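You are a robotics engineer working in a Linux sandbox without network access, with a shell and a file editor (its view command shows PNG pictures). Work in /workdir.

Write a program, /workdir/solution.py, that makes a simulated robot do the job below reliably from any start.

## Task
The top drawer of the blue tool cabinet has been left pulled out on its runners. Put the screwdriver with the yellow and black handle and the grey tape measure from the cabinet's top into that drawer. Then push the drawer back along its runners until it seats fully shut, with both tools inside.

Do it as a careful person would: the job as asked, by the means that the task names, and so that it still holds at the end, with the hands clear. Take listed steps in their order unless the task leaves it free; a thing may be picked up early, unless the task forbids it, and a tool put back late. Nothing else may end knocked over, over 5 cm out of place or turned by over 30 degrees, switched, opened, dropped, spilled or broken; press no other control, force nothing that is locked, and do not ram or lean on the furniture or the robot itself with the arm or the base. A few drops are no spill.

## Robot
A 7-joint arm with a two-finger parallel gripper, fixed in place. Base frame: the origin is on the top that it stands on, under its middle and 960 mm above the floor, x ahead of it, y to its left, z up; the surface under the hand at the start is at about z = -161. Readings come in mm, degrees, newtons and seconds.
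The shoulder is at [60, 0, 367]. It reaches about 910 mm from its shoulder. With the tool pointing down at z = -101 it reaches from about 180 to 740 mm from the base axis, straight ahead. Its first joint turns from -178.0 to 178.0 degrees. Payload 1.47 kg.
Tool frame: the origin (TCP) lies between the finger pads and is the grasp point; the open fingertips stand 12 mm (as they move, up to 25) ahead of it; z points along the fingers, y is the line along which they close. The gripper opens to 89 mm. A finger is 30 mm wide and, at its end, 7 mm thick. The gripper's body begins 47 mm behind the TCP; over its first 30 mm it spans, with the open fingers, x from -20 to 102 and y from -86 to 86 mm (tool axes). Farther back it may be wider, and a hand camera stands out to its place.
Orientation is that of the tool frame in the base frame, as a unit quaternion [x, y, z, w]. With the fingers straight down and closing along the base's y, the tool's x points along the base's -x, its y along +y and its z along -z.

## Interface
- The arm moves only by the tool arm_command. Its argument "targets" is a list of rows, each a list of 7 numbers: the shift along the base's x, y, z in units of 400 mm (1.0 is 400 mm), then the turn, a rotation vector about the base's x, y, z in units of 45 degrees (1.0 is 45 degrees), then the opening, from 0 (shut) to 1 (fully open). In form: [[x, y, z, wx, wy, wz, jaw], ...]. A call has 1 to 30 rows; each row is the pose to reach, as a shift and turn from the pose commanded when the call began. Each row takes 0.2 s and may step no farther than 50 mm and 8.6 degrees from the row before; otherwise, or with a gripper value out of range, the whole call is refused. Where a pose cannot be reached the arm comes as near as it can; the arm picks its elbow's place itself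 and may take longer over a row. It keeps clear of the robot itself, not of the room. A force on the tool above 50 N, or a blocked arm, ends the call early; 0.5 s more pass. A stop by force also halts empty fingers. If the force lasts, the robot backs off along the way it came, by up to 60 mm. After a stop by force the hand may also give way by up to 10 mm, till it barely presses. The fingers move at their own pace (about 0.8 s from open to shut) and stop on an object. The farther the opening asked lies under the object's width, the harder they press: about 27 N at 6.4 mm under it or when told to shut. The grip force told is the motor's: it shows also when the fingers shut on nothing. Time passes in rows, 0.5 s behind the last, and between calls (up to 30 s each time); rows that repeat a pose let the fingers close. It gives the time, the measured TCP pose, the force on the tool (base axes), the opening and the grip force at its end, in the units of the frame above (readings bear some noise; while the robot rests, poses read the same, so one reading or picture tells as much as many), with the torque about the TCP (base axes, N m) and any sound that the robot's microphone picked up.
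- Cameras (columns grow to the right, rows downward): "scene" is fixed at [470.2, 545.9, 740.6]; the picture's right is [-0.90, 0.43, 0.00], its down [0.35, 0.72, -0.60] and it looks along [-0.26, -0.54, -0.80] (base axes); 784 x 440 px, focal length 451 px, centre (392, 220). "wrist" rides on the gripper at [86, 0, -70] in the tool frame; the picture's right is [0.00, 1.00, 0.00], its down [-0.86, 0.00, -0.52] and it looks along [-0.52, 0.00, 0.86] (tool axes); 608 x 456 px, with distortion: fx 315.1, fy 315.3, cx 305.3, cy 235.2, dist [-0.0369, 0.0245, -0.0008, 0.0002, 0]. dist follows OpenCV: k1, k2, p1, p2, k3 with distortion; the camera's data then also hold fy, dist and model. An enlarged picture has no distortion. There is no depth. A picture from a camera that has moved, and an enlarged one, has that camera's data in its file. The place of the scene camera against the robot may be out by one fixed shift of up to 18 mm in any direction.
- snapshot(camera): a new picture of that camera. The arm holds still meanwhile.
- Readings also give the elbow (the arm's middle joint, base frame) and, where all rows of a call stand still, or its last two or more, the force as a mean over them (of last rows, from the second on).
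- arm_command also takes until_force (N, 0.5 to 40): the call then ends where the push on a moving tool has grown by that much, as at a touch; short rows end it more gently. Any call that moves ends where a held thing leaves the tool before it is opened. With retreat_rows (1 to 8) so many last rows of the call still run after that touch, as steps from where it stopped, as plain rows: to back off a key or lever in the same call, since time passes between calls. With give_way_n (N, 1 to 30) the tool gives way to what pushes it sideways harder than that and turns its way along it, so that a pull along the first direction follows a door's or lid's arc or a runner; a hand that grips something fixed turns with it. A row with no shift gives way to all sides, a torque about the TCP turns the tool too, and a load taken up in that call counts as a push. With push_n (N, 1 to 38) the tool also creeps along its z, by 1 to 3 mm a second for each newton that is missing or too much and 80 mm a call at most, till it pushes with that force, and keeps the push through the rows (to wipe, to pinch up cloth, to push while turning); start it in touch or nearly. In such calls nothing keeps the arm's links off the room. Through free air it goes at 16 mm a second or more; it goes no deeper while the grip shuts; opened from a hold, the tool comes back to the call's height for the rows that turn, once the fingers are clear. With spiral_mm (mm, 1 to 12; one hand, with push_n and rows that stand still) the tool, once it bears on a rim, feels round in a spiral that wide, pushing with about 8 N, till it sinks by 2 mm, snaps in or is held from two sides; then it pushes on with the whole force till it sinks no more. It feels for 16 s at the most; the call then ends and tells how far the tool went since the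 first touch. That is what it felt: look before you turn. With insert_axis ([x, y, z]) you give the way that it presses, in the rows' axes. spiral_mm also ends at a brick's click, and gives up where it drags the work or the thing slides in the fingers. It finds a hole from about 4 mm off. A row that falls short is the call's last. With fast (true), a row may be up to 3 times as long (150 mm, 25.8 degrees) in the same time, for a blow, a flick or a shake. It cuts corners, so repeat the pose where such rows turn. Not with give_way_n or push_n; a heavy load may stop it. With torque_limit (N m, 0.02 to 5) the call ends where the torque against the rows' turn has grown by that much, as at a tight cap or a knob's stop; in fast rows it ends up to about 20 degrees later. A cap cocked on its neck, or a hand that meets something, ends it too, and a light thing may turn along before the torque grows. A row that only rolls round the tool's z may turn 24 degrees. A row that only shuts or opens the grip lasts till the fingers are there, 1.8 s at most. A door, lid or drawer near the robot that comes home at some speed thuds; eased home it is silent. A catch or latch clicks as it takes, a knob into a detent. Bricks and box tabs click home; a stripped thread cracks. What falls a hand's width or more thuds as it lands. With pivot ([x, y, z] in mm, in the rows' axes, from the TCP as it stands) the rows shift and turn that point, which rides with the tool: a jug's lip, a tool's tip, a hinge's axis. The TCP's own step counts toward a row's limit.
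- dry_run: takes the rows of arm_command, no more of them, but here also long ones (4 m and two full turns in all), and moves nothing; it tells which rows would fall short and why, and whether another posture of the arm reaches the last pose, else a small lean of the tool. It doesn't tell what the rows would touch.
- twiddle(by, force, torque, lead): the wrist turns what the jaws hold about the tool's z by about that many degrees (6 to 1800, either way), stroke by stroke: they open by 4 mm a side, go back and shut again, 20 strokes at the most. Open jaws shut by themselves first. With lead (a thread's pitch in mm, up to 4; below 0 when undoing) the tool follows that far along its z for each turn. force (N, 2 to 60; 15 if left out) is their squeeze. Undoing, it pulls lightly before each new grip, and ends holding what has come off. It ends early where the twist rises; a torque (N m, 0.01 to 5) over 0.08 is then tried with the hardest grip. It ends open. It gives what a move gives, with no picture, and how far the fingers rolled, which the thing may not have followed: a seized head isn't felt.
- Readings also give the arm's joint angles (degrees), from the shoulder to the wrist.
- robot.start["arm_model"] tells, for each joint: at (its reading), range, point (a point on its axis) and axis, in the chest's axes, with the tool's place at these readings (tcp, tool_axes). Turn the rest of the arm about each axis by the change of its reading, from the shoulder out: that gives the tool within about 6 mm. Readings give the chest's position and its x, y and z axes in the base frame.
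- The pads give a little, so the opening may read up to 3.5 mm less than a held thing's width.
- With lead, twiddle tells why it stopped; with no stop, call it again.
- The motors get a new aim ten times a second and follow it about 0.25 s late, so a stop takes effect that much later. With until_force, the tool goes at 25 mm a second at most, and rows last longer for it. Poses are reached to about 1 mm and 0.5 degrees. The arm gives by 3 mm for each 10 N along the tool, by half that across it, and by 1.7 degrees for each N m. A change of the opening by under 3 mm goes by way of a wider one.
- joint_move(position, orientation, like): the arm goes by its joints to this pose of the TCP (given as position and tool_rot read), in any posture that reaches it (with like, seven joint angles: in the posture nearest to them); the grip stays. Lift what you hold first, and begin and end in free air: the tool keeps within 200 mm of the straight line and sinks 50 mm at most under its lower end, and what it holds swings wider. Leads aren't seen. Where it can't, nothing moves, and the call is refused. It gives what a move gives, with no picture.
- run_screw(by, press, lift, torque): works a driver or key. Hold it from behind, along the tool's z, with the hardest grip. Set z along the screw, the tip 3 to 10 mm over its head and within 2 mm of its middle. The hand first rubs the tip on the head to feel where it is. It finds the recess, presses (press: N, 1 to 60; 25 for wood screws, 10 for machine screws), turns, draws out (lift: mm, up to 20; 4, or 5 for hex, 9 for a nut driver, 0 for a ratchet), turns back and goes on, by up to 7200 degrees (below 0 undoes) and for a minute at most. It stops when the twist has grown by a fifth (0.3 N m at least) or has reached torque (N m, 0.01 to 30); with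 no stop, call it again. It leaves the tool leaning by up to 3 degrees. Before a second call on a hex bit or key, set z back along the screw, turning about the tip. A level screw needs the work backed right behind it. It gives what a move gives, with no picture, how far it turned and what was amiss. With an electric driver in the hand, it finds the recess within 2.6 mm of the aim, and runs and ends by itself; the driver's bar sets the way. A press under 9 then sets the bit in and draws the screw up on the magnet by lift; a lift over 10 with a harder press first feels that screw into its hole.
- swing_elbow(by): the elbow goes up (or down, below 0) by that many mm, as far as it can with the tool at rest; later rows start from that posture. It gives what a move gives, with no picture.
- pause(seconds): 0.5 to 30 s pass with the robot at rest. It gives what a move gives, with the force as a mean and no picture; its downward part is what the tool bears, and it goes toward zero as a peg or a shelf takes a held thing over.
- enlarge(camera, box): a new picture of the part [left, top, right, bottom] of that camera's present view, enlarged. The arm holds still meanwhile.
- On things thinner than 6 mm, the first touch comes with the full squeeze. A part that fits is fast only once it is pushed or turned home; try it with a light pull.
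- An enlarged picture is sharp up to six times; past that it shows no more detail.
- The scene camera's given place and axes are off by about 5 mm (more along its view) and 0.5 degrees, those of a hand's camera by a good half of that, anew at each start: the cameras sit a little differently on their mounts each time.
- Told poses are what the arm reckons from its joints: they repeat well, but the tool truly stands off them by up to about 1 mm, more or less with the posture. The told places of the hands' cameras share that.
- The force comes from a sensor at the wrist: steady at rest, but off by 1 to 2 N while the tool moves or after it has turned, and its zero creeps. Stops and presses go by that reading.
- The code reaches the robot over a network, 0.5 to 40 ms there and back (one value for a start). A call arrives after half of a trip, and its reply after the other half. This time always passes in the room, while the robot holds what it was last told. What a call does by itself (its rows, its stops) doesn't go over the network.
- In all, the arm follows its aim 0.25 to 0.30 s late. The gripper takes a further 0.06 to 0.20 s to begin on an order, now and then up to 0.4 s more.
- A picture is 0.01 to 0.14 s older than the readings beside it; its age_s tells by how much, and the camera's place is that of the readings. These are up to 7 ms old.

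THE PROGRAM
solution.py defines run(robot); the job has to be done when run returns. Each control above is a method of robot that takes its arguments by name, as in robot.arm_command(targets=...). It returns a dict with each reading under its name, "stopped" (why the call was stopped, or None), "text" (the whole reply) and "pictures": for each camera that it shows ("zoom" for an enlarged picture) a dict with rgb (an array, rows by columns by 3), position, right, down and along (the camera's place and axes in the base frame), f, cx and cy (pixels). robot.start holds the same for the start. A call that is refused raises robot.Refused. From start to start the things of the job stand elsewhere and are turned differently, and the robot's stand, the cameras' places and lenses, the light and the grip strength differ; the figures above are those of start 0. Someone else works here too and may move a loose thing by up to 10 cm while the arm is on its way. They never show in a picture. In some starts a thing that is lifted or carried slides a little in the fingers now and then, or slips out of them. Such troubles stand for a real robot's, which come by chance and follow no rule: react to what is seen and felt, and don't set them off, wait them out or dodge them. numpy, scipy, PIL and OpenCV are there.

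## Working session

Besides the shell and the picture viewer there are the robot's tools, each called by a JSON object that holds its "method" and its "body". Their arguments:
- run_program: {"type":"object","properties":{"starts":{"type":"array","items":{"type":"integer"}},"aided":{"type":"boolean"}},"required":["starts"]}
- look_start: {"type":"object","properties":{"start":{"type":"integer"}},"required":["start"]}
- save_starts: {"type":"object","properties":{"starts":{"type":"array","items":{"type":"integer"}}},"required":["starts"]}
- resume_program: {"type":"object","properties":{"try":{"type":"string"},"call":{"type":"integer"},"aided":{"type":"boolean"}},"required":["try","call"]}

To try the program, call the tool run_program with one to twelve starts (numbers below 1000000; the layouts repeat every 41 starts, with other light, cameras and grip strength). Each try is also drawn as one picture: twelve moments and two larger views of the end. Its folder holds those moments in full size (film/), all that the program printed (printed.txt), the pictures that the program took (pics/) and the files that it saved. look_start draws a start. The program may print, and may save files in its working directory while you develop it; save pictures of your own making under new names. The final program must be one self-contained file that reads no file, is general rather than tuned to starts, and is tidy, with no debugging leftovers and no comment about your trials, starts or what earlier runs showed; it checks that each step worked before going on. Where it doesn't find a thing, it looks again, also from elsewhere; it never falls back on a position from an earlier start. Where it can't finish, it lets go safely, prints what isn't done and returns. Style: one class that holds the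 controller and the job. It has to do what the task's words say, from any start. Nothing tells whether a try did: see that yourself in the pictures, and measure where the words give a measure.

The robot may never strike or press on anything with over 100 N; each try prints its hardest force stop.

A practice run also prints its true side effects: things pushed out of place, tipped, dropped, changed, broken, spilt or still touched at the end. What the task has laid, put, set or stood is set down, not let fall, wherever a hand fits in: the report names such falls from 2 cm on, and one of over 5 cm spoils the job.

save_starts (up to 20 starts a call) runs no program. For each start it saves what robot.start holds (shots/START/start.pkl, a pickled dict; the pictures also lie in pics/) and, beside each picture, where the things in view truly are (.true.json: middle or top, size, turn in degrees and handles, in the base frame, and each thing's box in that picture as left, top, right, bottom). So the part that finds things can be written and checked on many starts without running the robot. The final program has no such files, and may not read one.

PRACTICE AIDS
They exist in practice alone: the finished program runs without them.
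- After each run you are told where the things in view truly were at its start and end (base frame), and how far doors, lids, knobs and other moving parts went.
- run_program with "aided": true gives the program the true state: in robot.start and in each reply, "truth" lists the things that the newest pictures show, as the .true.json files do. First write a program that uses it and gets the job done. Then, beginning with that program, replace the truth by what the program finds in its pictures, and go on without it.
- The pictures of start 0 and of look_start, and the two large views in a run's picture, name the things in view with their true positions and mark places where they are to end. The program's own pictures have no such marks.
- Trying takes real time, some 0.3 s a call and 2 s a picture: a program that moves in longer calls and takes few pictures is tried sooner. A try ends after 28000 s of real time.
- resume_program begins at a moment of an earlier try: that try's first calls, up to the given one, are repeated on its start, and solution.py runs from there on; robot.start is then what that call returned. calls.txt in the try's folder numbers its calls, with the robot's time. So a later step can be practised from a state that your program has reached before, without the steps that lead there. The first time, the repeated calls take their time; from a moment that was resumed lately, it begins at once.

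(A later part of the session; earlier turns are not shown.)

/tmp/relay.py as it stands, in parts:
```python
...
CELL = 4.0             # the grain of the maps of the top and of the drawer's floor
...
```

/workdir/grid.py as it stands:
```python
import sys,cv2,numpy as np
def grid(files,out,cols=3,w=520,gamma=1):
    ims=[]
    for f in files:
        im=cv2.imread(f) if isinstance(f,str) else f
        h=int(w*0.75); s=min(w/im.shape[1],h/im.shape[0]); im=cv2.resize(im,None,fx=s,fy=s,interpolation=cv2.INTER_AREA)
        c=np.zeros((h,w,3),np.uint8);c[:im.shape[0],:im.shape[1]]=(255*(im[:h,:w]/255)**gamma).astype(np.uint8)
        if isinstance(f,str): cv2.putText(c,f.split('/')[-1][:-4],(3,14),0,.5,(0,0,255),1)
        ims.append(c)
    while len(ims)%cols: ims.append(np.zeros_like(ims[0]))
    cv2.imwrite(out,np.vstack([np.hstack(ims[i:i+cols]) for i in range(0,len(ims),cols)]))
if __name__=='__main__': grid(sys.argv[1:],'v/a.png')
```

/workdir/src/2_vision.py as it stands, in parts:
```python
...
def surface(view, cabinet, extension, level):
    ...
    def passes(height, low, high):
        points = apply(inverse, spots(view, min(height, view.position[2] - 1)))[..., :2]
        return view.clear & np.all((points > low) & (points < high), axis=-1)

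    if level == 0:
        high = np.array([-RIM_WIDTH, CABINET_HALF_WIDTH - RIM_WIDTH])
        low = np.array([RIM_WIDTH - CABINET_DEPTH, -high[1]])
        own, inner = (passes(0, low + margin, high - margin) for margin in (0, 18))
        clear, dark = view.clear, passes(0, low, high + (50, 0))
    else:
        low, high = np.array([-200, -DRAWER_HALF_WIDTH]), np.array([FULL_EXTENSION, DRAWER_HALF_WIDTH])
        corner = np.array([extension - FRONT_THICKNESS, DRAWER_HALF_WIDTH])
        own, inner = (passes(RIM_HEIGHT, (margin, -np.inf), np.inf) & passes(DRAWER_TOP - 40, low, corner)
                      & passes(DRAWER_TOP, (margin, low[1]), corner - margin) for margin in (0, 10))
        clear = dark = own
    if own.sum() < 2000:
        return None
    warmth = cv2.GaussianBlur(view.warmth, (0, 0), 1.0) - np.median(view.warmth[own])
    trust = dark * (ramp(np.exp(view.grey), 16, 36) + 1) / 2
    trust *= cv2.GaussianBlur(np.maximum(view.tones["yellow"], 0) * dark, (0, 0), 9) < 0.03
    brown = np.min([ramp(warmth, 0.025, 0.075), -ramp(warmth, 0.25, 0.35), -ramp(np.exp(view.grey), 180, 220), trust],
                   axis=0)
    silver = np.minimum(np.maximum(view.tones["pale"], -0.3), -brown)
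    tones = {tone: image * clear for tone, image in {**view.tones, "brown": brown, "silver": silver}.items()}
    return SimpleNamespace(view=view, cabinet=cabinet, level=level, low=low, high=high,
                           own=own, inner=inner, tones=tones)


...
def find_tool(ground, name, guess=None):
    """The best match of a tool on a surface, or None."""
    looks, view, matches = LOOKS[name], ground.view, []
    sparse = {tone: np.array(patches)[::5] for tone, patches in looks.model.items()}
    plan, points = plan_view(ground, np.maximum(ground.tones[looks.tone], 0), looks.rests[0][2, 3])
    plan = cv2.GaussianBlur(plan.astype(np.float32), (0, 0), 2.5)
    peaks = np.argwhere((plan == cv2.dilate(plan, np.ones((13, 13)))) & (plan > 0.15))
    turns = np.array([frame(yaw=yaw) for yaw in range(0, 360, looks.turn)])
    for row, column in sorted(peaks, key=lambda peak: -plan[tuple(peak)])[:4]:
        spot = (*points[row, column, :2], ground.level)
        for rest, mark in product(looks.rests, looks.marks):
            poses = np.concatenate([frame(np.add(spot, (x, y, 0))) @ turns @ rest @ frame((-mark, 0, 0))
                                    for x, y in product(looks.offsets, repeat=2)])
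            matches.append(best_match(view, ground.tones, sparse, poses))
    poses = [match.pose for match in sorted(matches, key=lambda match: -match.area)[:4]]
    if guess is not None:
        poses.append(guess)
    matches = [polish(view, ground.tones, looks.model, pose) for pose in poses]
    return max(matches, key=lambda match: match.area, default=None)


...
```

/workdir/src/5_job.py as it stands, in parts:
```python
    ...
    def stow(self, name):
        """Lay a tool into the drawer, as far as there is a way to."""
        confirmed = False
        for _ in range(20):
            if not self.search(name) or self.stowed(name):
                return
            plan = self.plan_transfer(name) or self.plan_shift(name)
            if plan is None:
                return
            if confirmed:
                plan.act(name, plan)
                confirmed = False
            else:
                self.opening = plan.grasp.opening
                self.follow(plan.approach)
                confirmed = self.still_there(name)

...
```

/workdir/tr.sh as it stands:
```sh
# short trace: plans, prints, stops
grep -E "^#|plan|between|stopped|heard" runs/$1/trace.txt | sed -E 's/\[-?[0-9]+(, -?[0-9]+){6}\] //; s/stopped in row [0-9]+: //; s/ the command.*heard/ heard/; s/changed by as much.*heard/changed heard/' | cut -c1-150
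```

{"method": "run_program", "body": {"starts": [56,57,58,59,60,61,62,63,64,65,66,67]}}

```text
start 56: the program ran to its end; ended at 140 s after 77 calls; force stops 0; side effects: none; picture: runs/022_start56/film.png
truly, at the start (base frame, mm): cross screwdriver middle [192.0, 79.0, 15.0], turned 149.0 degrees; top tool cabinet drawer middle [388.0, 176.0, -119.0], slid to 220.0 (shut 0.0, open 375.0); tape measure middle [243.0, -287.0, 33.0], turned -81.0 degrees; hex key set middle [407.0, 214.0, -147.0], turned 144.0 degrees; hex key middle [287.0, 115.0, -159.0], turned 168.0 degrees
truly, at the end (base frame, mm): top tool cabinet drawer middle [233.0, 21.0, -119.0], slid to -0.0 (shut 0.0, open 375.0)
truly, parts that move: top tool cabinet drawer slides from 0 (shut) to 375 (open) mm: 220 at the start, -0 to 220 on the way, -0 at the end
Both tools are in the drawer and it is shut.

start 57: the program ran to its end; ended at 123 s after 64 calls; force stops 0; side effects: none; picture: runs/022_start57/film.png
truly, at the start (base frame, mm): cross screwdriver middle [355.0, 3.0, 15.0], turned -58.0 degrees; top tool cabinet drawer middle [200.0, -249.0, -119.0], slid to 220.0 (shut 0.0, open 375.0); tape measure middle [244.0, 82.0, 33.0], turned 84.0 degrees; hex key middle [385.0, -192.0, -159.0], turned -3.0 degrees; hex key middle [228.0, -135.0, -159.0], turned 33.0 degrees; hex key set middle [214.0, -289.0, -147.0], turned 9.0 degrees
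truly, at the end (base frame, mm): top tool cabinet drawer middle [200.0, -29.0, -119.0], slid to -0.0 (shut 0.0, open 375.0)
truly, parts that move: top tool cabinet drawer slides from 0 (shut) to 375 (open) mm: 220 at the start, -0 to 220 on the way, -0 at the end; second tool cabinet drawer slides from 0 (shut) to 375 (open) mm: 0 at the start, 0 to 0 on the way, 0 at the end
Both tools are in the drawer and it is shut.

start 58: the program ran to its end; ended at 118 s after 59 calls; force stops 0; side effects: none; picture: runs/022_start58/film.png
truly, at the start (base frame, mm): cross screwdriver middle [221.0, -158.0, 15.0], turned -145.0 degrees; top tool cabinet drawer middle [459.0, 176.0, -119.0], slid to 220.0 (shut 0.0, open 375.0); tape measure middle [425.0, -58.0, 33.0], turned 121.0 degrees; insulating tape middle [277.0, -373.0, 10.0], turned 135.0 degrees
truly, at the end (base frame, mm): top tool cabinet drawer middle [303.0, 21.0, -119.0], slid to -0.0 (shut 0.0, open 375.0)
truly, parts that move: top tool cabinet drawer slides from 0 (shut) to 375 (open) mm: 220 at the start, -0 to 220 on the way, -0 at the end
Both tools are in the drawer and it is shut.

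start 59: the program ran to its end; ended at 127 s after 63 calls; force stops 0; side effects: none; picture: runs/022_start59/film.png
truly, at the start (base frame, mm): cross screwdriver middle [260.0, -173.0, 15.0], turned 159.0 degrees; top tool cabinet drawer middle [318.0, 105.0, -119.0], slid to 220.0 (shut 0.0, open 375.0); tape measure middle [117.0, -338.0, 33.0], turned 19.0 degrees
truly, at the end (base frame, mm): top tool cabinet drawer middle [162.0, -50.0, -119.0], slid to -0.0 (shut 0.0, open 375.0)
truly, parts that move: top tool cabinet drawer slides from 0 (shut) to 375 (open) mm: 220 at the start, -0 to 220 on the way, -0 at the end
Both tools are in the drawer and it is shut.

start 60: the program ran to its end; ended at 118 s after 59 calls; force stops 0; side effects: none; picture: runs/022_start60/film.png
truly, at the start (base frame, mm): cross screwdriver middle [230.0, -35.0, 15.0], turned 62.0 degrees; top tool cabinet drawer middle [388.0, 176.0, -119.0], slid to 220.0 (shut 0.0, open 375.0); tape measure middle [246.0, -196.0, 33.0], turned 41.0 degrees; hex key middle [217.0, 266.0, -159.0], turned 132.0 degrees; hex key set middle [407.0, 214.0, -147.0], turned 144.0 degrees
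truly, at the end (base frame, mm): top tool cabinet drawer middle [233.0, 21.0, -119.0], slid to -0.0 (shut 0.0, open 375.0)
truly, parts that move: top tool cabinet drawer slides from 0 (shut) to 375 (open) mm: 220 at the start, -0 to 220 on the way, -0 at the end
Both tools are in the drawer and it is shut.

start 61: the program ran to its end; ended at 346 s after 225 calls; force stops 0; side effects: none; picture: runs/022_start61/film.png
truly, at the start (base frame, mm): cross screwdriver middle [354.0, -30.0, 15.0], turned -9.0 degrees; top tool cabinet drawer middle [200.0, 249.0, -119.0], slid to 220.0 (shut 0.0, open 375.0); tape measure middle [149.0, -224.0, 33.0], turned -151.0 degrees; insulating tape middle [282.0, -200.0, 10.0], turned 180.0 degrees
truly, at the end (base frame, mm): top tool cabinet drawer middle [200.0, 29.0, -119.0], slid to -0.0 (shut 0.0, open 375.0)
truly, parts that move: top tool cabinet drawer slides from 0 (shut) to 375 (open) mm: 220 at the start, -0 to 220 on the way, -0 at the end
The screwdriver slipped out of the fingers; looking for it.
The screwdriver slipped out of the fingers; looking for it.
Both tools are in the drawer and it is shut.

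start 62: the program ran to its end; ended at 113 s after 61 calls; force stops 0; side effects: none; picture: runs/022_start62/film.png
truly, at the start (base frame, mm): cross screwdriver middle [144.0, -358.0, 15.0], turned -24.0 degrees; top tool cabinet drawer middle [449.0, -200.0, -119.0], slid to 220.0 (shut 0.0, open 375.0); tape measure middle [226.0, -150.0, 33.0], turned 73.0 degrees; insulating tape middle [0.0, -365.0, 10.0], turned 90.0 degrees
truly, at the end (base frame, mm): top tool cabinet drawer middle [229.0, -200.0, -119.0], slid to -0.0 (shut 0.0, open 375.0)
truly, parts that move: top tool cabinet drawer slides from 0 (shut) to 375 (open) mm: 220 at the start, -0 to 220 on the way, -0 at the end
Both tools are in the drawer and it is shut.

start 63: the program ran to its end; ended at 112 s after 58 calls; force stops 0; side effects: none; picture: runs/022_start63/film.png
truly, at the start (base frame, mm): cross screwdriver middle [144.0, 407.0, 15.0], turned -111.0 degrees; top tool cabinet drawer middle [349.0, 200.0, -119.0], slid to 220.0 (shut 0.0, open 375.0); tape measure middle [27.0, 262.0, 33.0], turned -175.0 degrees
truly, at the end (base frame, mm): top tool cabinet drawer middle [129.0, 200.0, -119.0], slid to -0.0 (shut 0.0, open 375.0)
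truly, parts that move: top tool cabinet drawer slides from 0 (shut) to 375 (open) mm: 220 at the start, -0 to 220 on the way, -0 at the end
Both tools are in the drawer and it is shut.

start 64: the program ran to its end; ended at 118 s after 61 calls; force stops 0; side effects: none; picture: runs/022_start64/film.png
truly, at the start (base frame, mm): cross screwdriver middle [304.0, -47.0, 15.0], turned 117.0 degrees; top tool cabinet drawer middle [388.0, 105.0, -119.0], slid to 220.0 (shut 0.0, open 375.0); tape measure middle [126.0, -292.0, 33.0], turned 133.0 degrees; hex key set middle [407.0, 144.0, -147.0], turned 144.0 degrees
truly, at the end (base frame, mm): top tool cabinet drawer middle [233.0, -50.0, -119.0], slid to -0.0 (shut 0.0, open 375.0)
truly, parts that move: top tool cabinet drawer slides from 0 (shut) to 375 (open) mm: 220 at the start, -0 to 220 on the way, -0 at the end; second tool cabinet drawer slides from 0 (shut) to 375 (open) mm: 0 at the start, 0 to 0 on the way, 0 at the end
Both tools are in the drawer and it is shut.

start 65: the program ran to its end; ended at 170 s after 102 calls; force stops 0; side effects: none; picture: runs/022_start65/film.png
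truly, at the start (base frame, mm): cross screwdriver middle [206.0, 236.0, 15.0], turned 0.0 degrees; top tool cabinet drawer middle [200.0, 449.0, -119.0], slid to 220.0 (shut 0.0, open 375.0); tape measure middle [489.0, 194.0, 33.0], turned -171.0 degrees
truly, at the end (base frame, mm): top tool cabinet drawer middle [200.0, 229.0, -119.0], slid to -0.0 (shut 0.0, open 375.0)
truly, parts that move: top tool cabinet drawer slides from 0 (shut) to 375 (open) mm: 220 at the start, -0 to 220 on the way, -0 at the end
The screwdriver slipped out of the fingers; looking for it.
The tape measure slipped out of the fingers; looking for it.
Both tools are in the drawer and it is shut.

start 66: the program ran to its end; ended at 137 s after 69 calls; force stops 0; side effects: none; picture: runs/022_start66/film.png
truly, at the start (base frame, mm): cross screwdriver middle [381.0, 55.0, 15.0], turned 153.0 degrees; top tool cabinet drawer middle [200.0, 249.0, -119.0], slid to 220.0 (shut 0.0, open 375.0); tape measure middle [126.0, -196.0, 33.0], turned -148.0 degrees; hex key set middle [186.0, 289.0, -147.0], turned -171.0 degrees
truly, at the end (base frame, mm): top tool cabinet drawer middle [200.0, 29.0, -119.0], slid to -0.0 (shut 0.0, open 375.0)
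truly, parts that move: top tool cabinet drawer slides from 0 (shut) to 375 (open) mm: 220 at the start, -0 to 220 on the way, -0 at the end
Both tools are in the drawer and it is shut.

start 67: the program ran to its end; ended at 120 s after 61 calls; force stops 0; side effects: none; picture: runs/022_start67/film.png
truly, at the start (base frame, mm): cross screwdriver middle [115.0, -184.0, 15.0], turned 63.0 degrees; top tool cabinet drawer middle [318.0, 105.0, -119.0], slid to 220.0 (shut 0.0, open 375.0); tape measure middle [353.0, -172.0, 33.0], turned -154.0 degrees
truly, at the end (base frame, mm): top tool cabinet drawer middle [162.0, -50.0, -119.0], slid to -0.0 (shut 0.0, open 375.0)
truly, parts that move: top tool cabinet drawer slides from 0 (shut) to 375 (open) mm: 220 at the start, -0 to 220 on the way, -0 at the end
Both tools are in the drawer and it is shut.
```

```bash
cd /workdir && sh tr.sh 022_start61; echo; sh tr.sh 022_start65
```

```text
     plan plan_transfer screwdriver 0.7s ('cost 1.4', 'put', array([ 103., -121., -134.]))
     plan plan_transfer screwdriver 0.7s ('cost 1.5', 'put', array([ 103., -121., -134.]))
       between screwdriver 0.55 [2.1 1. ]
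   . arm 22 30.8 [314.5, 254.7, 37.7] F [-0.4, 0.2, -0.3] gap 0.0 the held thing left the tool; heard: thud
# The screwdriver slipped out of the fingers; looking for it.
     plan plan_transfer screwdriver 0.3s None
     plan plan_shift screwdriver 2.3s ('cost 1.0', 'nudge', array([ -9., -29.,   0.]))
     plan plan_transfer screwdriver 0.3s None
     plan plan_shift screwdriver 2.3s ('cost 1.0', 'nudge', array([ -9., -29.,   0.]))
     plan plan_transfer screwdriver 0.3s None
     plan plan_shift screwdriver 4.4s ('cost 1.0', 'nudge', array([  4., -26.,   0.]))
     plan plan_transfer screwdriver 0.3s None
     plan plan_shift screwdriver 2.3s ('cost 1.0', 'nudge', array([ -9., -29.,   0.]))
     plan plan_transfer screwdriver 0.3s None
     plan plan_shift screwdriver 2.2s ('cost 1.0', 'nudge', array([ -8., -29.,   0.]))
     plan plan_transfer screwdriver 0.3s None
     plan plan_shift screwdriver 4.2s ('cost 1.0', 'nudge', array([  4., -26.,   0.]))
     plan plan_transfer screwdriver 0.3s None
     plan plan_shift screwdriver 4.3s ('cost 1.0', 'nudge', array([  5., -26.,   0.]))
   . arm 20 130.9 [325.6, 320.3, -105.8] F [-0.2, -0.4, 0.3] gap 0.0 the force on the tool changed by as much 
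     plan plan_transfer screwdriver 0.7s ('cost 4.9', 'put', array([  87.,  -68., -126.]))
     plan plan_transfer screwdriver 0.3s None
     plan plan_shift screwdriver 3.7s ('cost 6.2', 'slide', array([-24.,  -5.,   0.]))
       between screwdriver 0.37 [1.8 3.5]
     plan plan_transfer screwdriver 0.7s ('cost 5.3', 'put', array([  97., -112., -126.]))
     plan plan_transfer screwdriver 0.7s ('cost 5.0', 'put', array([  93., -124., -126.]))
       between screwdriver 0.46 [2.8 3. ]
# The screwdriver slipped out of the fingers; looking for it.
     plan plan_transfer screwdriver 0.7s ('cost 0.9', 'put', array([  92.,  -78., -134.]))
     plan plan_transfer screwdriver 0.7s ('cost 0.9', 'put', array([ 103., -118., -134.]))
       between screwdriver 0.39 [0. 2.]
   . arm 14 222.9 [311.9, 254.1, -132.8] F [0.2, 0.4, 0.4] gap 33.6 the force on the tool changed by as much 
     plan plan_transfer tape measure 1.9s ('cost 1.0', 'put', array([  72.,  -20., -108.]))
     plan plan_transfer tape measure 5.5s ('cost 1.3', 'put', array([  74.,   -3., -108.]))
       between tape measure 0.75 [8.9 4. ]
   . arm 13 308.4 [196.9, 224.9, -106.0] F [0.4, 0.2, -2.8] gap 32.1 the force on the tool changed by as much a
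   . arm 20 342.6 [224.5, 199.8, -47.5] F [-0.2, 0.3, -0.1] gap 0.0 the force on the tool changed heard: click
# Both tools are in the drawer and it is shut.

     plan plan_transfer screwdriver 0.8s ('cost 1.5', 'put', array([ 103., -121., -131.]))
     plan plan_transfer screwdriver 0.9s ('cost 1.5', 'put', array([ 103., -121., -131.]))
       between screwdriver 0.49 [1.1 0. ]
   . arm 12 22.8 [283.7, 404.4, 78.9] F [0.4, 0.5, 0.8] gap 0.0 the held thing left the tool; the command
# The screwdriver slipped out of the fingers; looking for it.
     plan plan_transfer screwdriver 0.9s ('cost 2.4', 'put', array([ 104., -101., -131.]))
     plan plan_transfer screwdriver 0.8s ('cost 2.4', 'put', array([ 104., -101., -131.]))
       between screwdriver 0.52 [2.1 0.5]
   . arm 13 58.2 [297.6, 449.6, -130.0] F [-0.3, -0.5, 0.6] gap 33.9 the force on the tool changed by as much 
     plan plan_transfer tape measure 0.9s ('cost 0.6', 'put', array([ 102.,  140., -108.]))
     plan plan_transfer tape measure 0.9s ('cost 0.6', 'put', array([ 102.,  140., -108.]))
       between tape measure 0.92 [2.1 3.5]
   . arm 16 95.0 [58.1, 450.4, -69.7] F [0.2, -0.1, 0.0] gap 0.0 the force on the tool changed by as much 
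# The tape measure slipped out of the fingers; looking for it.
     plan plan_transfer tape measure 0.9s ('cost 0.7', 'put', array([ 118.,  220., -108.]))
     plan plan_transfer tape measure 0.9s ('cost 0.9', 'put', array([ 102.,  120., -108.]))
       between tape measure 1.00 [2.9 1.5]
   . arm 13 133.4 [76.7, 450.2, -100.1] F [0.2, 0.0, -3.2] gap 31.9 the force on the tool changed by as much a
   . arm 20 167.1 [136.7, 399.8, -49.2] F [0.4, 0.5, 0.3] gap 0.0 the force on the tool changed heard: click
# Both tools are in the drawer and it is shut.
```

View /workdir/runs/022_start61/film.png

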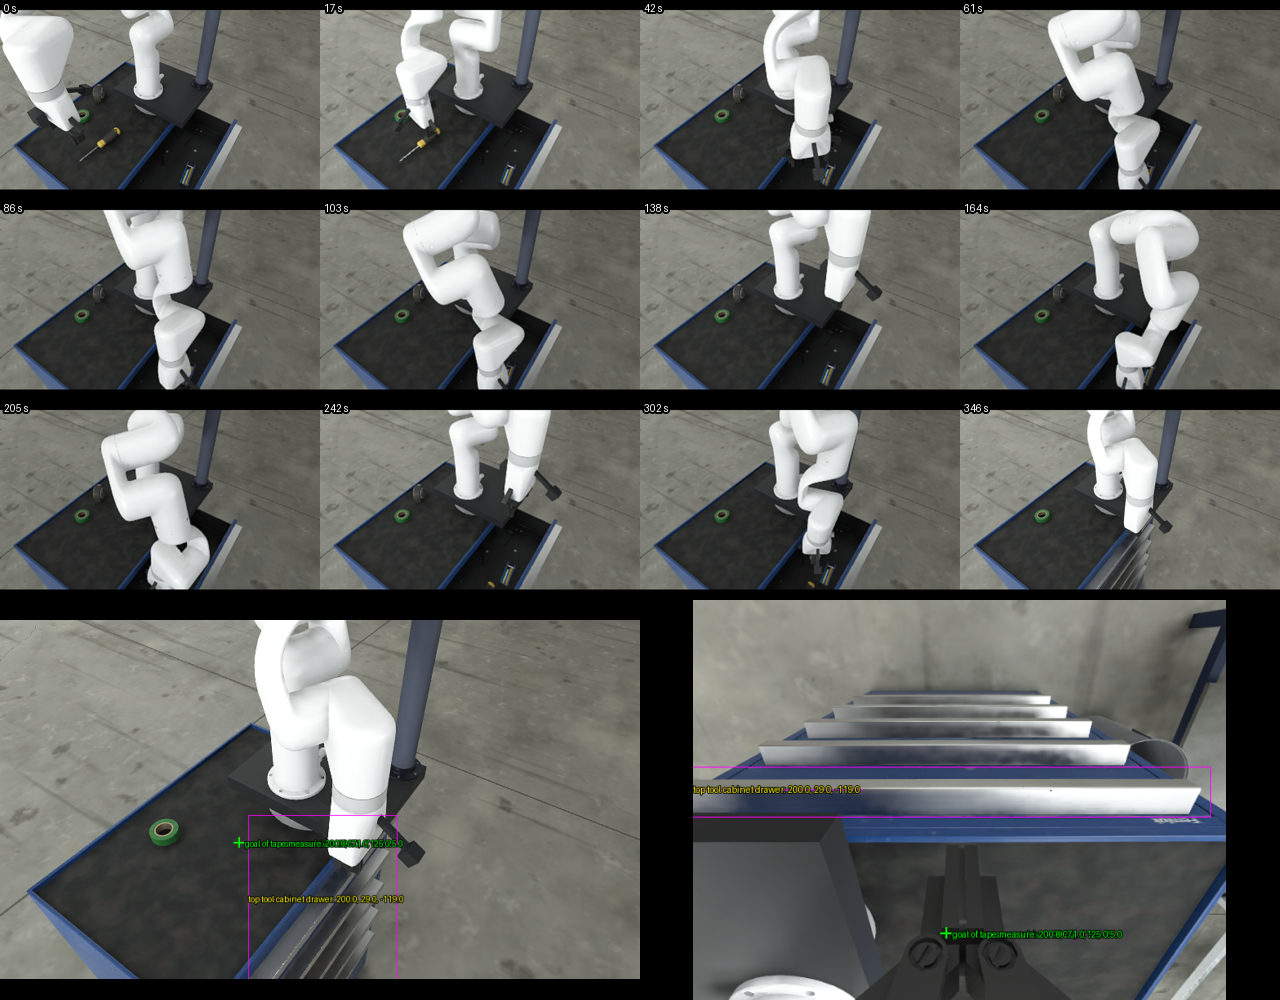

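```bash
cd /workdir && sed -n 18,175p runs/022_start61/trace.txt | cut -c1-190
```

```text
   . arm 3 19.1 [307.9, -22.7, 97.8] F [0.8, 7.2, -3.6] gap 58.8 [14, -6, -22, 173, -10, 12, 10] 
   . arm 15 22.6 [308.6, -22.8, 27.7] F [0.2, 0.0, 0.3] gap 58.8 [-12, 21, 17, 166, 41, -9, -27] 
   . snapshot 4
       between screwdriver 0.55 [2.1 1. ]
   . arm 1 24.0 [308.0, -22.2, 27.9] F [0.1, 0.5, 0.5] gap 33.3 [-12, 21, 17, 166, 41, -9, -27] 
   . arm 4 25.5 [307.5, -23.1, 74.9] F [0.3, -0.2, -0.5] gap 33.3 [26, 4, -26, 172, 19, 5, -10] 
   . arm 12 28.4 [315.7, 254.0, 75.3] F [0.8, -0.7, -0.6] gap 33.3 [59, 16, -12, 150, 12, 15, 16] 
   . arm 22 30.8 [314.5, 254.7, 37.7] F [-0.4, 0.2, -0.3] gap 0.0 [54, 24, -6, 149, 16, 8, 12] stopped in row 10: the held thing left the tool; the command heard: thud
# The screwdriver slipped out of the fingers; looking for it.
   . arm 1 32.2 [314.5, 254.7, 37.6] F [-0.3, 0.3, -0.5] gap 46.5 [54, 24, -6, 149, 16, 8, 12] 
   . arm 10 34.7 [314.6, 255.2, 87.7] F [0.1, 0.3, 0.2] gap 46.5 [60, 13, -13, 151, 10, 17, 18] 
   . arm 1 35.5 [314.7, 255.2, 89.5] F [0.4, 0.2, 0.2] gap 46.5 [60, 12, -13, 151, 9, 17, 18] 
   . arm 5 37.1 [336.1, 275.2, 190.8] F [0.2, -0.1, 0.1] gap 46.5 [59, -2, -14, 144, -1, 38, 0] 
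   . arm 1 38.5 [336.2, 275.4, 190.7] F [0.0, -0.1, 0.6] gap 88.8 [59, -2, -14, 144, -1, 38, 0] 
   . snapshot 5
       screw -161 0.90 [ 380.  318. -146.] 13
     plan plan_transfer screwdriver 0.3s None
     plan plan_shift screwdriver 2.3s ('cost 1.0', 'nudge', array([ -9., -29.,   0.]))
   . arm 7 44.5 [326.8, 307.8, 20.0] F [0.6, -1.0, 1.7] gap 0.0 [35, 33, 18, 144, 38, -8, -62] 
   . arm 11 47.2 [326.5, 306.3, -33.7] F [0.1, -0.2, -0.3] gap 0.0 [31, 46, 21, 139, 34, -16, -62] 
   . snapshot 6
       screw -161 0.27 [ 272.  292. -146.] -172
       tape  -161 0.11 [ 318.  279. -128.] 70
   . arm 7 50.1 [290.3, 315.9, 119.7] F [-0.6, 0.6, -0.4] gap 0.0 [77, 11, -21, 146, 9, 24, -6] 
   . arm 1 51.6 [290.5, 316.0, 119.6] F [-0.1, 0.2, -0.3] gap 88.8 [77, 11, -21, 146, 9, 24, -6] 
   . snapshot 7
       screw -161 0.74 [ 380.  318. -146.] 13
     plan plan_transfer screwdriver 0.3s None
     plan plan_shift screwdriver 2.3s ('cost 1.0', 'nudge', array([ -9., -29.,   0.]))
   . arm 6 57.0 [326.7, 308.3, 20.8] F [-0.3, -0.1, 0.1] gap 0.0 [34, 33, 20, 142, 47, -8, -70] 
   . arm 11 59.7 [326.0, 306.0, -35.0] F [-0.2, -0.1, -0.3] gap 0.0 [28, 47, 24, 138, 42, -18, -70] 
   . snapshot 8
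       screw -161 0.19 [ 380.  316. -146.] 16
       tape  -161 0.11 [ 321.  281. -128.] -113
   . arm 8 62.9 [402.1, 337.8, 120.5] F [-0.2, 0.6, -1.1] gap 0.0 [72, 25, -26, 125, 19, 34, -14] 
   . arm 1 64.4 [401.8, 338.1, 120.5] F [-0.4, 0.8, -0.9] gap 88.5 [72, 25, -26, 125, 19, 34, -14] 
   . snapshot 9
       screw -161 0.46 [ 270.  295. -146.] -170
     plan plan_transfer screwdriver 0.3s None
     plan plan_shift screwdriver 4.4s ('cost 1.0', 'nudge', array([  4., -26.,   0.]))
   . arm 12 73.1 [323.3, 306.3, 19.9] F [-0.8, -0.7, 0.4] gap 0.0 [39, 32, 14, 140, 56, 2, -106] 
   . arm 11 75.8 [324.0, 305.5, -34.1] F [0.5, 0.0, -0.2] gap 0.0 [29, 46, 24, 134, 56, -8, -112] 
   . snapshot 10
       screw -161 0.26 [ 273.  293. -146.] -170
       tape  -161 0.15 [ 329.  277. -128.] -81
   . arm 11 79.4 [290.7, 317.5, 120.2] F [0.5, 1.3, -0.7] gap 0.0 [79, 11, -23, 145, 10, 25, -7] 
   . arm 1 81.0 [290.8, 317.3, 120.0] F [0.2, 1.0, -1.2] gap 88.8 [79, 11, -23, 145, 10, 25, -7] 
   . snapshot 11
       screw -161 0.69 [ 380.  317. -146.] 13
     plan plan_transfer screwdriver 0.3s None
     plan plan_shift screwdriver 2.3s ('cost 1.0', 'nudge', array([ -9., -29.,   0.]))
   . arm 6 86.2 [326.9, 306.8, 20.0] F [0.1, 0.7, -0.9] gap 0.0 [35, 34, 20, 141, 55, -8, -77] 
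   . arm 11 89.0 [327.0, 306.4, -33.7] F [-0.5, 0.6, 0.7] gap 0.0 [27, 48, 27, 137, 48, -18, -78] 
   . snapshot 12
       screw -161 0.26 [ 271.  292. -146.] -172
       tape  -161 0.11 [ 318.  279. -128.] -113
   . arm 7 92.1 [289.1, 315.2, 120.2] F [-0.3, 0.7, -0.3] gap 0.0 [84, 11, -28, 145, 12, 25, -8] 
   . arm 1 93.9 [289.0, 315.2, 120.0] F [-0.5, 0.7, -0.3] gap 88.8 [84, 11, -28, 145, 12, 25, -8] 
   . snapshot 13
       screw -161 0.67 [ 383.  317. -146.] 14
     plan plan_transfer screwdriver 0.3s None
     plan plan_shift screwdriver 2.2s ('cost 1.0', 'nudge', array([ -8., -29.,   0.]))
   . arm 6 99.2 [329.6, 306.0, 19.5] F [0.0, -0.2, 0.3] gap 0.0 [36, 34, 20, 139, 63, -7, -86] 
   . arm 11 101.9 [329.5, 305.5, -33.6] F [-0.1, -0.1, 0.4] gap 0.0 [25, 49, 30, 135, 56, -19, -87] 
   . snapshot 14
       screw -161 0.21 [ 380.  316. -146.] 16
       tape  -161 0.10 [ 322.  278. -128.] 66
   . arm 8 104.9 [401.6, 336.6, 120.5] F [0.0, 0.6, -0.3] gap 0.0 [76, 26, -31, 126, 23, 34, -16] 
   . arm 1 106.6 [402.1, 336.7, 120.2] F [0.2, 0.5, -0.4] gap 88.8 [76, 26, -31, 126, 23, 34, -16] 
   . snapshot 15
       screw -161 0.46 [ 270.  295. -146.] -170
     plan plan_transfer screwdriver 0.3s None
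     plan plan_shift screwdriver 4.2s ('cost 1.0', 'nudge', array([  4., -26.,   0.]))
   . arm 12 115.1 [324.0, 306.6, 19.7] F [0.1, -0.5, 0.9] gap 0.0 [45, 32, 8, 138, 63, 6, -111] 
   . arm 11 117.8 [324.2, 305.6, -33.9] F [-0.1, -0.5, 0.2] gap 0.0 [35, 45, 19, 131, 73, -4, -125] 
   . snapshot 16
       screw -161 0.26 [ 274.  293. -146.] -170
       tape  -161 0.17 [ 330.  277. -128.] -80
     plan plan_transfer screwdriver 0.3s None
     plan plan_shift screwdriver 4.3s ('cost 1.0', 'nudge', array([  5., -26.,   0.]))
   . arm 7 125.3 [327.6, 303.8, -33.7] F [0.2, -0.1, -0.2] gap 0.0 [34, 45, 19, 130, 78, -4, -131] 
   . arm 1 126.2 [328.0, 304.7, -33.9] F [-0.2, 0.0, 0.0] gap 0.0 [37, 44, 17, 130, 76, -2, -128] 
   . arm 20 130.9 [325.6, 320.3, -105.8] F [-0.2, -0.4, 0.3] gap 0.0 [23, 65, 31, 119, 70, -19, -134] stopped in row 20: the force on the tool changed by as much 
   . arm 7 132.8 [329.5, 297.5, -102.9] F [-0.5, 1.1, 10.9] gap 0.0 [16, 66, 34, 123, 64, -22, -133] 
   . arm 7 134.8 [331.8, 279.2, -38.9] F [0.0, -0.3, 0.1] gap 0.0 [22, 48, 28, 132, 73, -11, -132] 
   . arm 10 138.2 [194.5, 277.3, 300.2] F [-0.4, -0.3, -0.3] gap 0.0 [63, -31, 1, 150, 1, 61, -27] 
   . arm 1 140.7 [193.6, 276.8, 300.1] F [-0.1, -0.4, -0.4] gap 88.8 [63, -31, 1, 150, 1, 61, -27] 
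   . snapshot 17
       screw -161 0.53 [ 386.  302. -146.] 14
     plan plan_transfer screwdriver 0.7s ('cost 4.9', 'put', array([  87.,  -68., -126.]))
   . arm 14 146.4 [307.7, 261.4, 19.9] F [0.9, 1.8, -0.9] gap 58.8 [67, 31, -12, 139, 135, 9, -90] 
   . arm 16 150.2 [305.7, 262.7, -59.9] F [-0.2, -0.2, 0.1] gap 58.8 [72, 48, -17, 132, 144, 19, -95] 
   . snapshot 18
       screw -161 0.60 [ 384.  301. -146.] 12
       tape  -161 0.42 [ 378.  416. -128.] 78
     plan plan_transfer screwdriver 0.3s None
     plan plan_shift screwdriver 3.7s ('cost 6.2', 'slide', array([-24.,  -5.,   0.]))
   . arm 9 157.7 [286.0, 263.2, -60.1] F [0.3, -0.4, -0.3] gap 58.8 [78, 48, -18, 134, 148, 20, -91] 
   . arm 1 158.5 [285.6, 262.3, -60.0] F [-0.1, -0.1, 0.3] gap 58.8 [78, 48, -18, 134, 148, 20, -91] 
   . arm 14 161.8 [297.4, 280.0, -126.5] F [0.1, 0.1, 0.0] gap 58.8 [78, 62, -18, 122, 151, 23, -90] 
   . snapshot 19
       between screwdriver 0.37 [1.8 3.5]
   . arm 1 163.7 [297.4, 280.0, -126.3] F [0.1, 0.1, 0.1] gap 33.6 [78, 62, -18, 122, 151, 23, -90] 
   . arm 3 165.2 [272.4, 274.6, -126.3] F [-0.4, 0.4, -0.1] gap 33.6 [80, 62, -17, 126, 156, 24, -92] 
   . arm 1 166.4 [273.2, 274.9, -126.5] F [-0.2, -0.1, -0.2] gap 58.8 [80, 61, -17, 125, 156, 24, -92] 
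   . arm 4 167.8 [261.4, 256.9, -59.3] F [-0.1, 0.3, 0.2] gap 58.8 [83, 47, -20, 138, 153, 22, -92] 
   . snapshot 20
       screw -161 0.55 [ 360.  295. -146.] 8
       tape  -161 0.29 [ 365.  420. -128.] 60
     plan plan_transfer screwdriver 0.7s ('cost 5.3', 'put', array([  97., -112., -126.]))
   . arm 9 171.9 [277.3, 265.6, -59.7] F [0.0, -0.1, 0.0] gap 58.8 [83, 49, -20, 134, 151, 20, -87] 
   . arm 1 172.7 [277.0, 264.0, -59.3] F [-0.3, -0.2, -0.2] gap 58.8 [83, 48, -20, 135, 150, 20, -87] 
   . snapshot 21
       screw -161 0.58 [ 359.  295. -146.] 10
       tape  -161 0.32 [ 349.  426. -128.] -91
     plan plan_transfer screwdriver 0.7s ('cost 5.0', 'put', array([  93., -124., -126.]))
   . arm 9 177.0 [290.6, 265.6, -59.5] F [-0.1, -0.1, -0.1] gap 58.8 [79, 49, -19, 133, 148, 19, -88] 
   . arm 1 177.8 [288.8, 265.4, -59.3] F [0.2, 0.0, 0.4] gap 58.8 [80, 49, -20, 134, 149, 20, -89] 
   . arm 15 181.3 [301.8, 281.8, -126.8] F [-0.2, 0.1, -0.3] gap 58.8 [78, 62, -18, 121, 151, 22, -88] 
   . snapshot 22
       between screwdriver 0.46 [2.8 3. ]
   . arm 1 182.7 [302.0, 281.5, -126.7] F [-0.2, -0.4, -0.3] gap 33.6 [78, 62, -18, 122, 151, 22, -88] 
   . arm 10 185.3 [300.7, 282.1, -79.2] F [-0.2, -0.3, -1.2] gap 33.6 [78, 53, -18, 127, 147, 19, -86] 
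   . arm 5 186.8 [319.0, 243.6, -78.1] F [-0.7, -1.0, -0.7] gap 0.0 [69, 57, -11, 116, 152, -7, -69] 
# The screwdriver slipped out of the fingers; looking for it.
   . arm 1 188.2 [319.3, 243.5, -77.9] F [-0.8, -1.1, -0.6] gap 46.8 [69, 57, -11, 116, 151, -7, -69] 
   . arm 10 190.7 [319.6, 243.7, -28.1] F [0.0, -0.1, -0.1] gap 46.8 [66, 48, -8, 121, 149, -11, -69] 
   . arm 5 192.3 [319.1, 243.0, 90.2] F [0.0, -0.2, -0.2] gap 46.8 [56, 28, 0, 127, 151, -26, -77] 
   . arm 13 195.5 [340.9, 264.8, 189.7] F [0.1, 0.2, 0.3] gap 46.8 [8, 29, 47, 113, 152, -50, -153] 
   . arm 1 196.9 [340.9, 264.7, 189.7] F [0.1, 0.3, 0.3] gap 88.5 [8, 29, 47, 113, 152, -50, -153] 
   . snapshot 23
       screw -161 0.94 [ 374.  250. -146.] -6
     plan plan_transfer screwdriver 0.7s ('cost 0.9', 'put', array([  92.,  -78., -134.]))
   . arm 10 201.4 [332.0, 254.3, 20.0] F [0.2, 1.3, 0.3] gap 59.1 [29, 44, 22, 116, 145, -27, -98] 
   . arm 17 205.3 [332.2, 253.9, -63.3] F [-0.1, -0.3, 0.3] gap 59.1 [36, 56, 15, 110, 139, -19, -91] 
   . snapshot 24
       screw -161 0.57 [ 370.  250. -146.] -6
     plan plan_transfer screwdriver 0.7s ('cost 0.9', 'put', array([ 103., -118., -134.]))
   . arm 9 209.2 [328.0, 254.4, -63.8] F [-0.3, 0.2, 0.0] gap 59.1 [36, 56, 16, 111, 137, -19, -88] 
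   . arm 1 210.0 [328.7, 253.8, -63.6] F [0.0, 0.3, 0.6] gap 59.1 [37, 55, 14, 112, 137, -18, -87] 
   . arm 14 213.3 [327.5, 254.5, -133.0] F [0.2, -0.2, 0.1] gap 59.1 [41, 67, 11, 104, 133, -14, -83] 
   . snapshot 25
       between screwdriver 0.39 [0. 2.]
   . arm 1 214.9 [327.4, 254.4, -132.8] F [-0.2, -0.2, 0.0] gap 33.6 [41, 67, 11, 104, 133, -14, -82] 
   . arm 10 217.5 [328.0, 254.3, -85.9] F [-0.1, -0.4, -1.2] gap 33.6 [37, 59, 15, 110, 132, -17, -83] 
   . arm 2 218.4 [312.2, 253.0, -85.9] F [-0.1, -0.2, -0.9] gap 33.6 [41, 58, 13, 114, 130, -14, -84] 
   . arm 6 220.2 [312.9, 253.5, -112.9] F [0.0, -0.3, -1.0] gap 33.6 [43, 62, 11, 110, 129, -12, -82] 
   . arm 14 222.9 [311.9, 254.1, -132.8] F [0.2, 0.4, 0.4] gap 33.6 [45, 66, 9, 108, 128, -11, -80] stopped in row 11: the force on the tool changed by as much 
   . arm 1 224.0 [311.9, 254.1, -132.9] F [0.1, 0.1, 0.0] gap 46.5 [45, 66, 9, 108, 128, -11, -80] 
   . arm 10 226.6 [311.9, 253.6, -82.8] F [0.5, -0.1, -0.2] gap 46.5 [40, 57, 14, 114, 128, -15, -80] 
   . arm 7 228.7 [311.1, 253.2, 90.0] F [-0.1, 0.4, -0.2] gap 46.5 [17, 35, 38, 123, 141, -35, -96] 
   . snapshot 26
       screw -161 0.77 [ 357.  255. -146.] -1
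   . arm 16 233.4 [194.7, 276.3, 300.3] F [-0.3, -1.6, 0.9] gap 46.5 [-13, 39, 104, 126, 140, -71, -160] 
   . arm 1 234.8 [194.7, 276.4, 300.1] F [-0.2, -1.5, 0.7] gap 88.8 [-13, 38, 104, 126, 140, -71, -160] 
   . joi 0 241.8 [194.7, 275.8, 299.8] F [-0.5, -2.3, 1.2] gap 88.8 [62, -31, 2, 150, 1, 61, -27] 
   . snapshot 27
       screw -161 0.89 [ 358.  252. -146.] 0
```

```bash
cd /workdir && cat t_over.py | head -40; OMP_NUM_THREADS=1 python3 t_over.py 022_start61:9 022_start61:8 022_start61:18 022_start61:7
```

```text
import pickle,sys
exec(open('src/1_head.py').read()+open('src/2_vision.py').read())
from grid import grid
def draw(im,v,model,pose,col):
    for tone,p in model.items():
        if tone.startswith('not'): continue
        for u in project(v,apply(pose,np.array(p)[::2,:3])):
            if np.abs(u).max()<2000: cv2.circle(im,tuple(int(a) for a in u.round()),1,col,-1)
ims=[]
for a in sys.argv[1:]:
    r,k,*lv=a.split(':');S=pickle.load(open(f'runs/{r}/shots.pkl','rb'));s=S[int(k)];C,ext=S[-1]['cabinet'],S[-1]['ext'] or 220
    v=make_view(s['pic'],s['hand'],s['gap'])
    if lv==['c']:
        T=v.tones;T={k:i*v.clear for k,i in T.items()};m=np.dstack([T['blue'],T['pale'],T['yellow']]);m=((m+1)*127).astype(np.uint8)
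        C=fit_rim(v,s['cabinet'])
        if C is not None: f=find_front(v,C);draw(m,v,front_model(),f.pose,(255,255,255));print(a,f.score,f.extension)
        else: print(a,'no rim')
    else:
        g=surface(v,C,ext,-161 if lv else 0)
        m=np.dstack([g.tones['blue'],g.tones['pale'],np.maximum(g.tones['yellow'],g.tones['brown'])]);m=((m+1)*127).astype(np.uint8)
        for n in LOOKS:
            f=find_tool(g,n,s['tools'].get(n) if n in s['tools'] and (s['tools'][n][2,3]<-35)==bool(lv) else None)
            if f and f.score>.1: draw(m,v,LOOKS[n].model,f.pose,(255,255,255));print(a,n,round(f.score,2),f.pose[:3,3].round())
    ims+=[s['pic']['rgb'][...,::-1],m]
grid(ims,"v/a.png",4,390)Traceback (most recent call last):
  File "/workdir/t_over.py", line 20, in <module>
    m=np.dstack([g.tones['blue'],g.tones['pale'],np.maximum(g.tones['yellow'],g.tones['brown'])]);m=((m+1)*127).astype(np.uint8)
                 ^^^^^^^
AttributeError: 'NoneType' object has no attribute 'tones'
```

View /workdir/v/a.png

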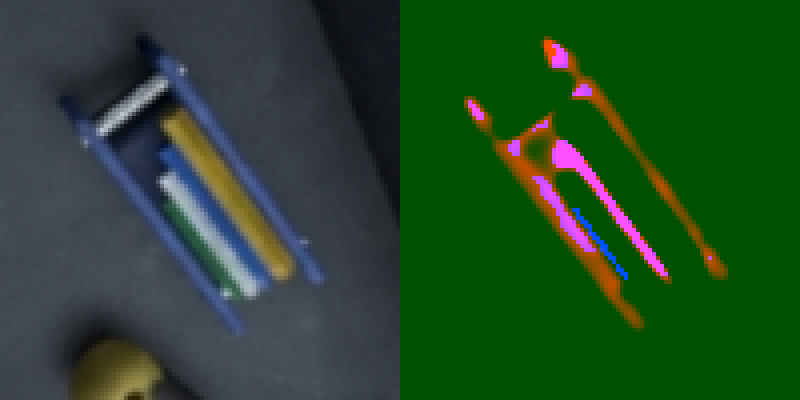

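```bash
cd /workdir && OMP_NUM_THREADS=1 python3 t_over.py 022_start61:9:d 022_start61:8:d 022_start61:18:d 022_start61:7:d
```

```text
022_start61:9:d screwdriver 0.46 [ 270.  295. -146.]
022_start61:8:d screwdriver 0.23 [ 380.  316. -146.]
022_start61:18:d screwdriver 0.6 [ 384.  301. -146.]
022_start61:18:d tape measure 0.47 [ 375.  413. -128.]
022_start61:7:d screwdriver 0.74 [ 380.  318. -146.]
```

View /workdir/v/a.png

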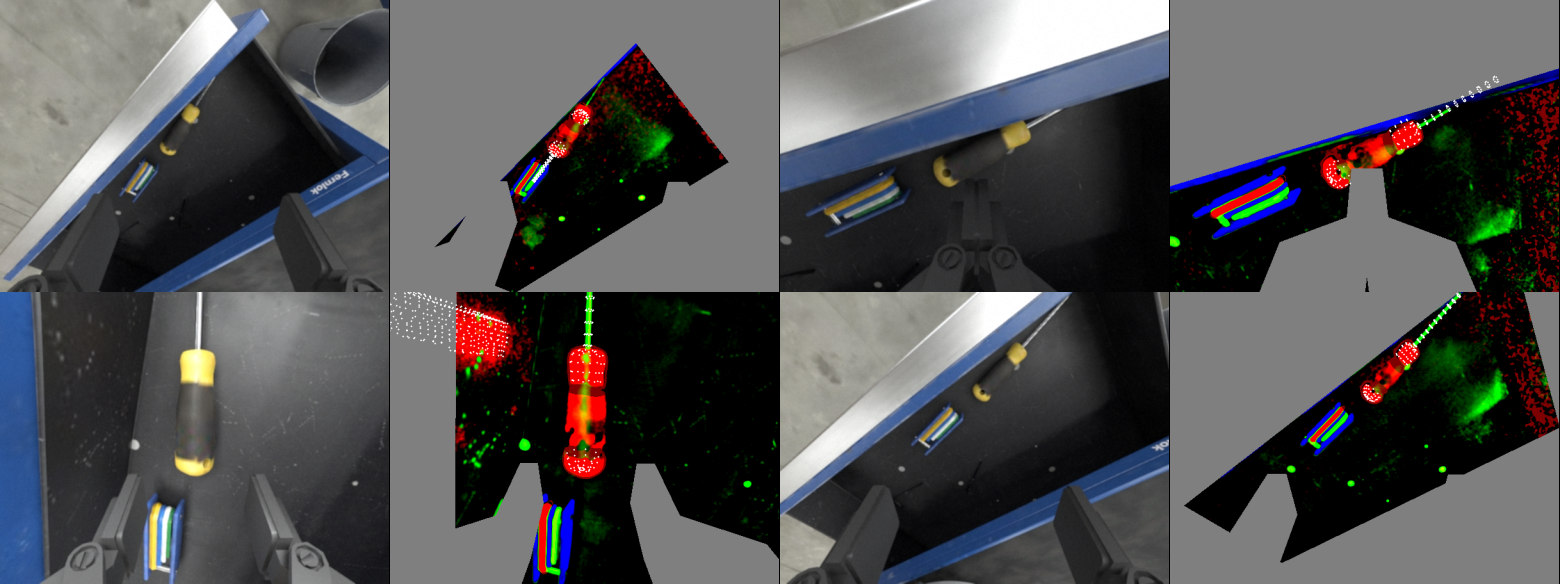

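```bash
cd /workdir && python3 - <<'E'
import re
p='src/2_vision.py';s=open(p).read()
s=s.replace("""        clear, dark = view.clear, passes(0, low, high + (50, 0))
""","""        clear, dark, corner = view.clear, passes(0, low, high + (50, 0)), high
""")
s=s.replace("""level=level, low=low, high=high,
                           own=own""","""level=level, low=low, high=high, front=corner[0],
                           own=own""")
s=s.replace("""    plan = cv2.GaussianBlur(plan.astype(np.float32), (0, 0), 2.5)
""","""    plan[:, int((ground.front - ground.low[0]) / CELL):] = 0
    plan = cv2.GaussianBlur(plan.astype(np.float32), (0, 0), 2.5)
""")
open(p,'w').write(s)
p='src/5_job.py';s=open(p).read()
s=s.replace("""            if confirmed:
                plan.act""","""            if confirmed or plan.act == self.nudge:
                plan.act""")
open(p,'w').write(s)
E
sh build.sh 9_trace.py; OMP_NUM_THREADS=1 python3 t_over.py 022_start61:18:d 022_start61:20:d 022_start61:21:d
```

```text
022_start61:18:d screwdriver 0.6 [ 384.  301. -146.]
022_start61:20:d screwdriver 0.55 [ 360.  295. -146.]
022_start61:20:d tape measure 0.29 [ 366.  420. -128.]
022_start61:21:d screwdriver 0.58 [ 359.  295. -146.]
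022_start61:21:d tape measure 0.27 [ 359.  425. -128.]
```

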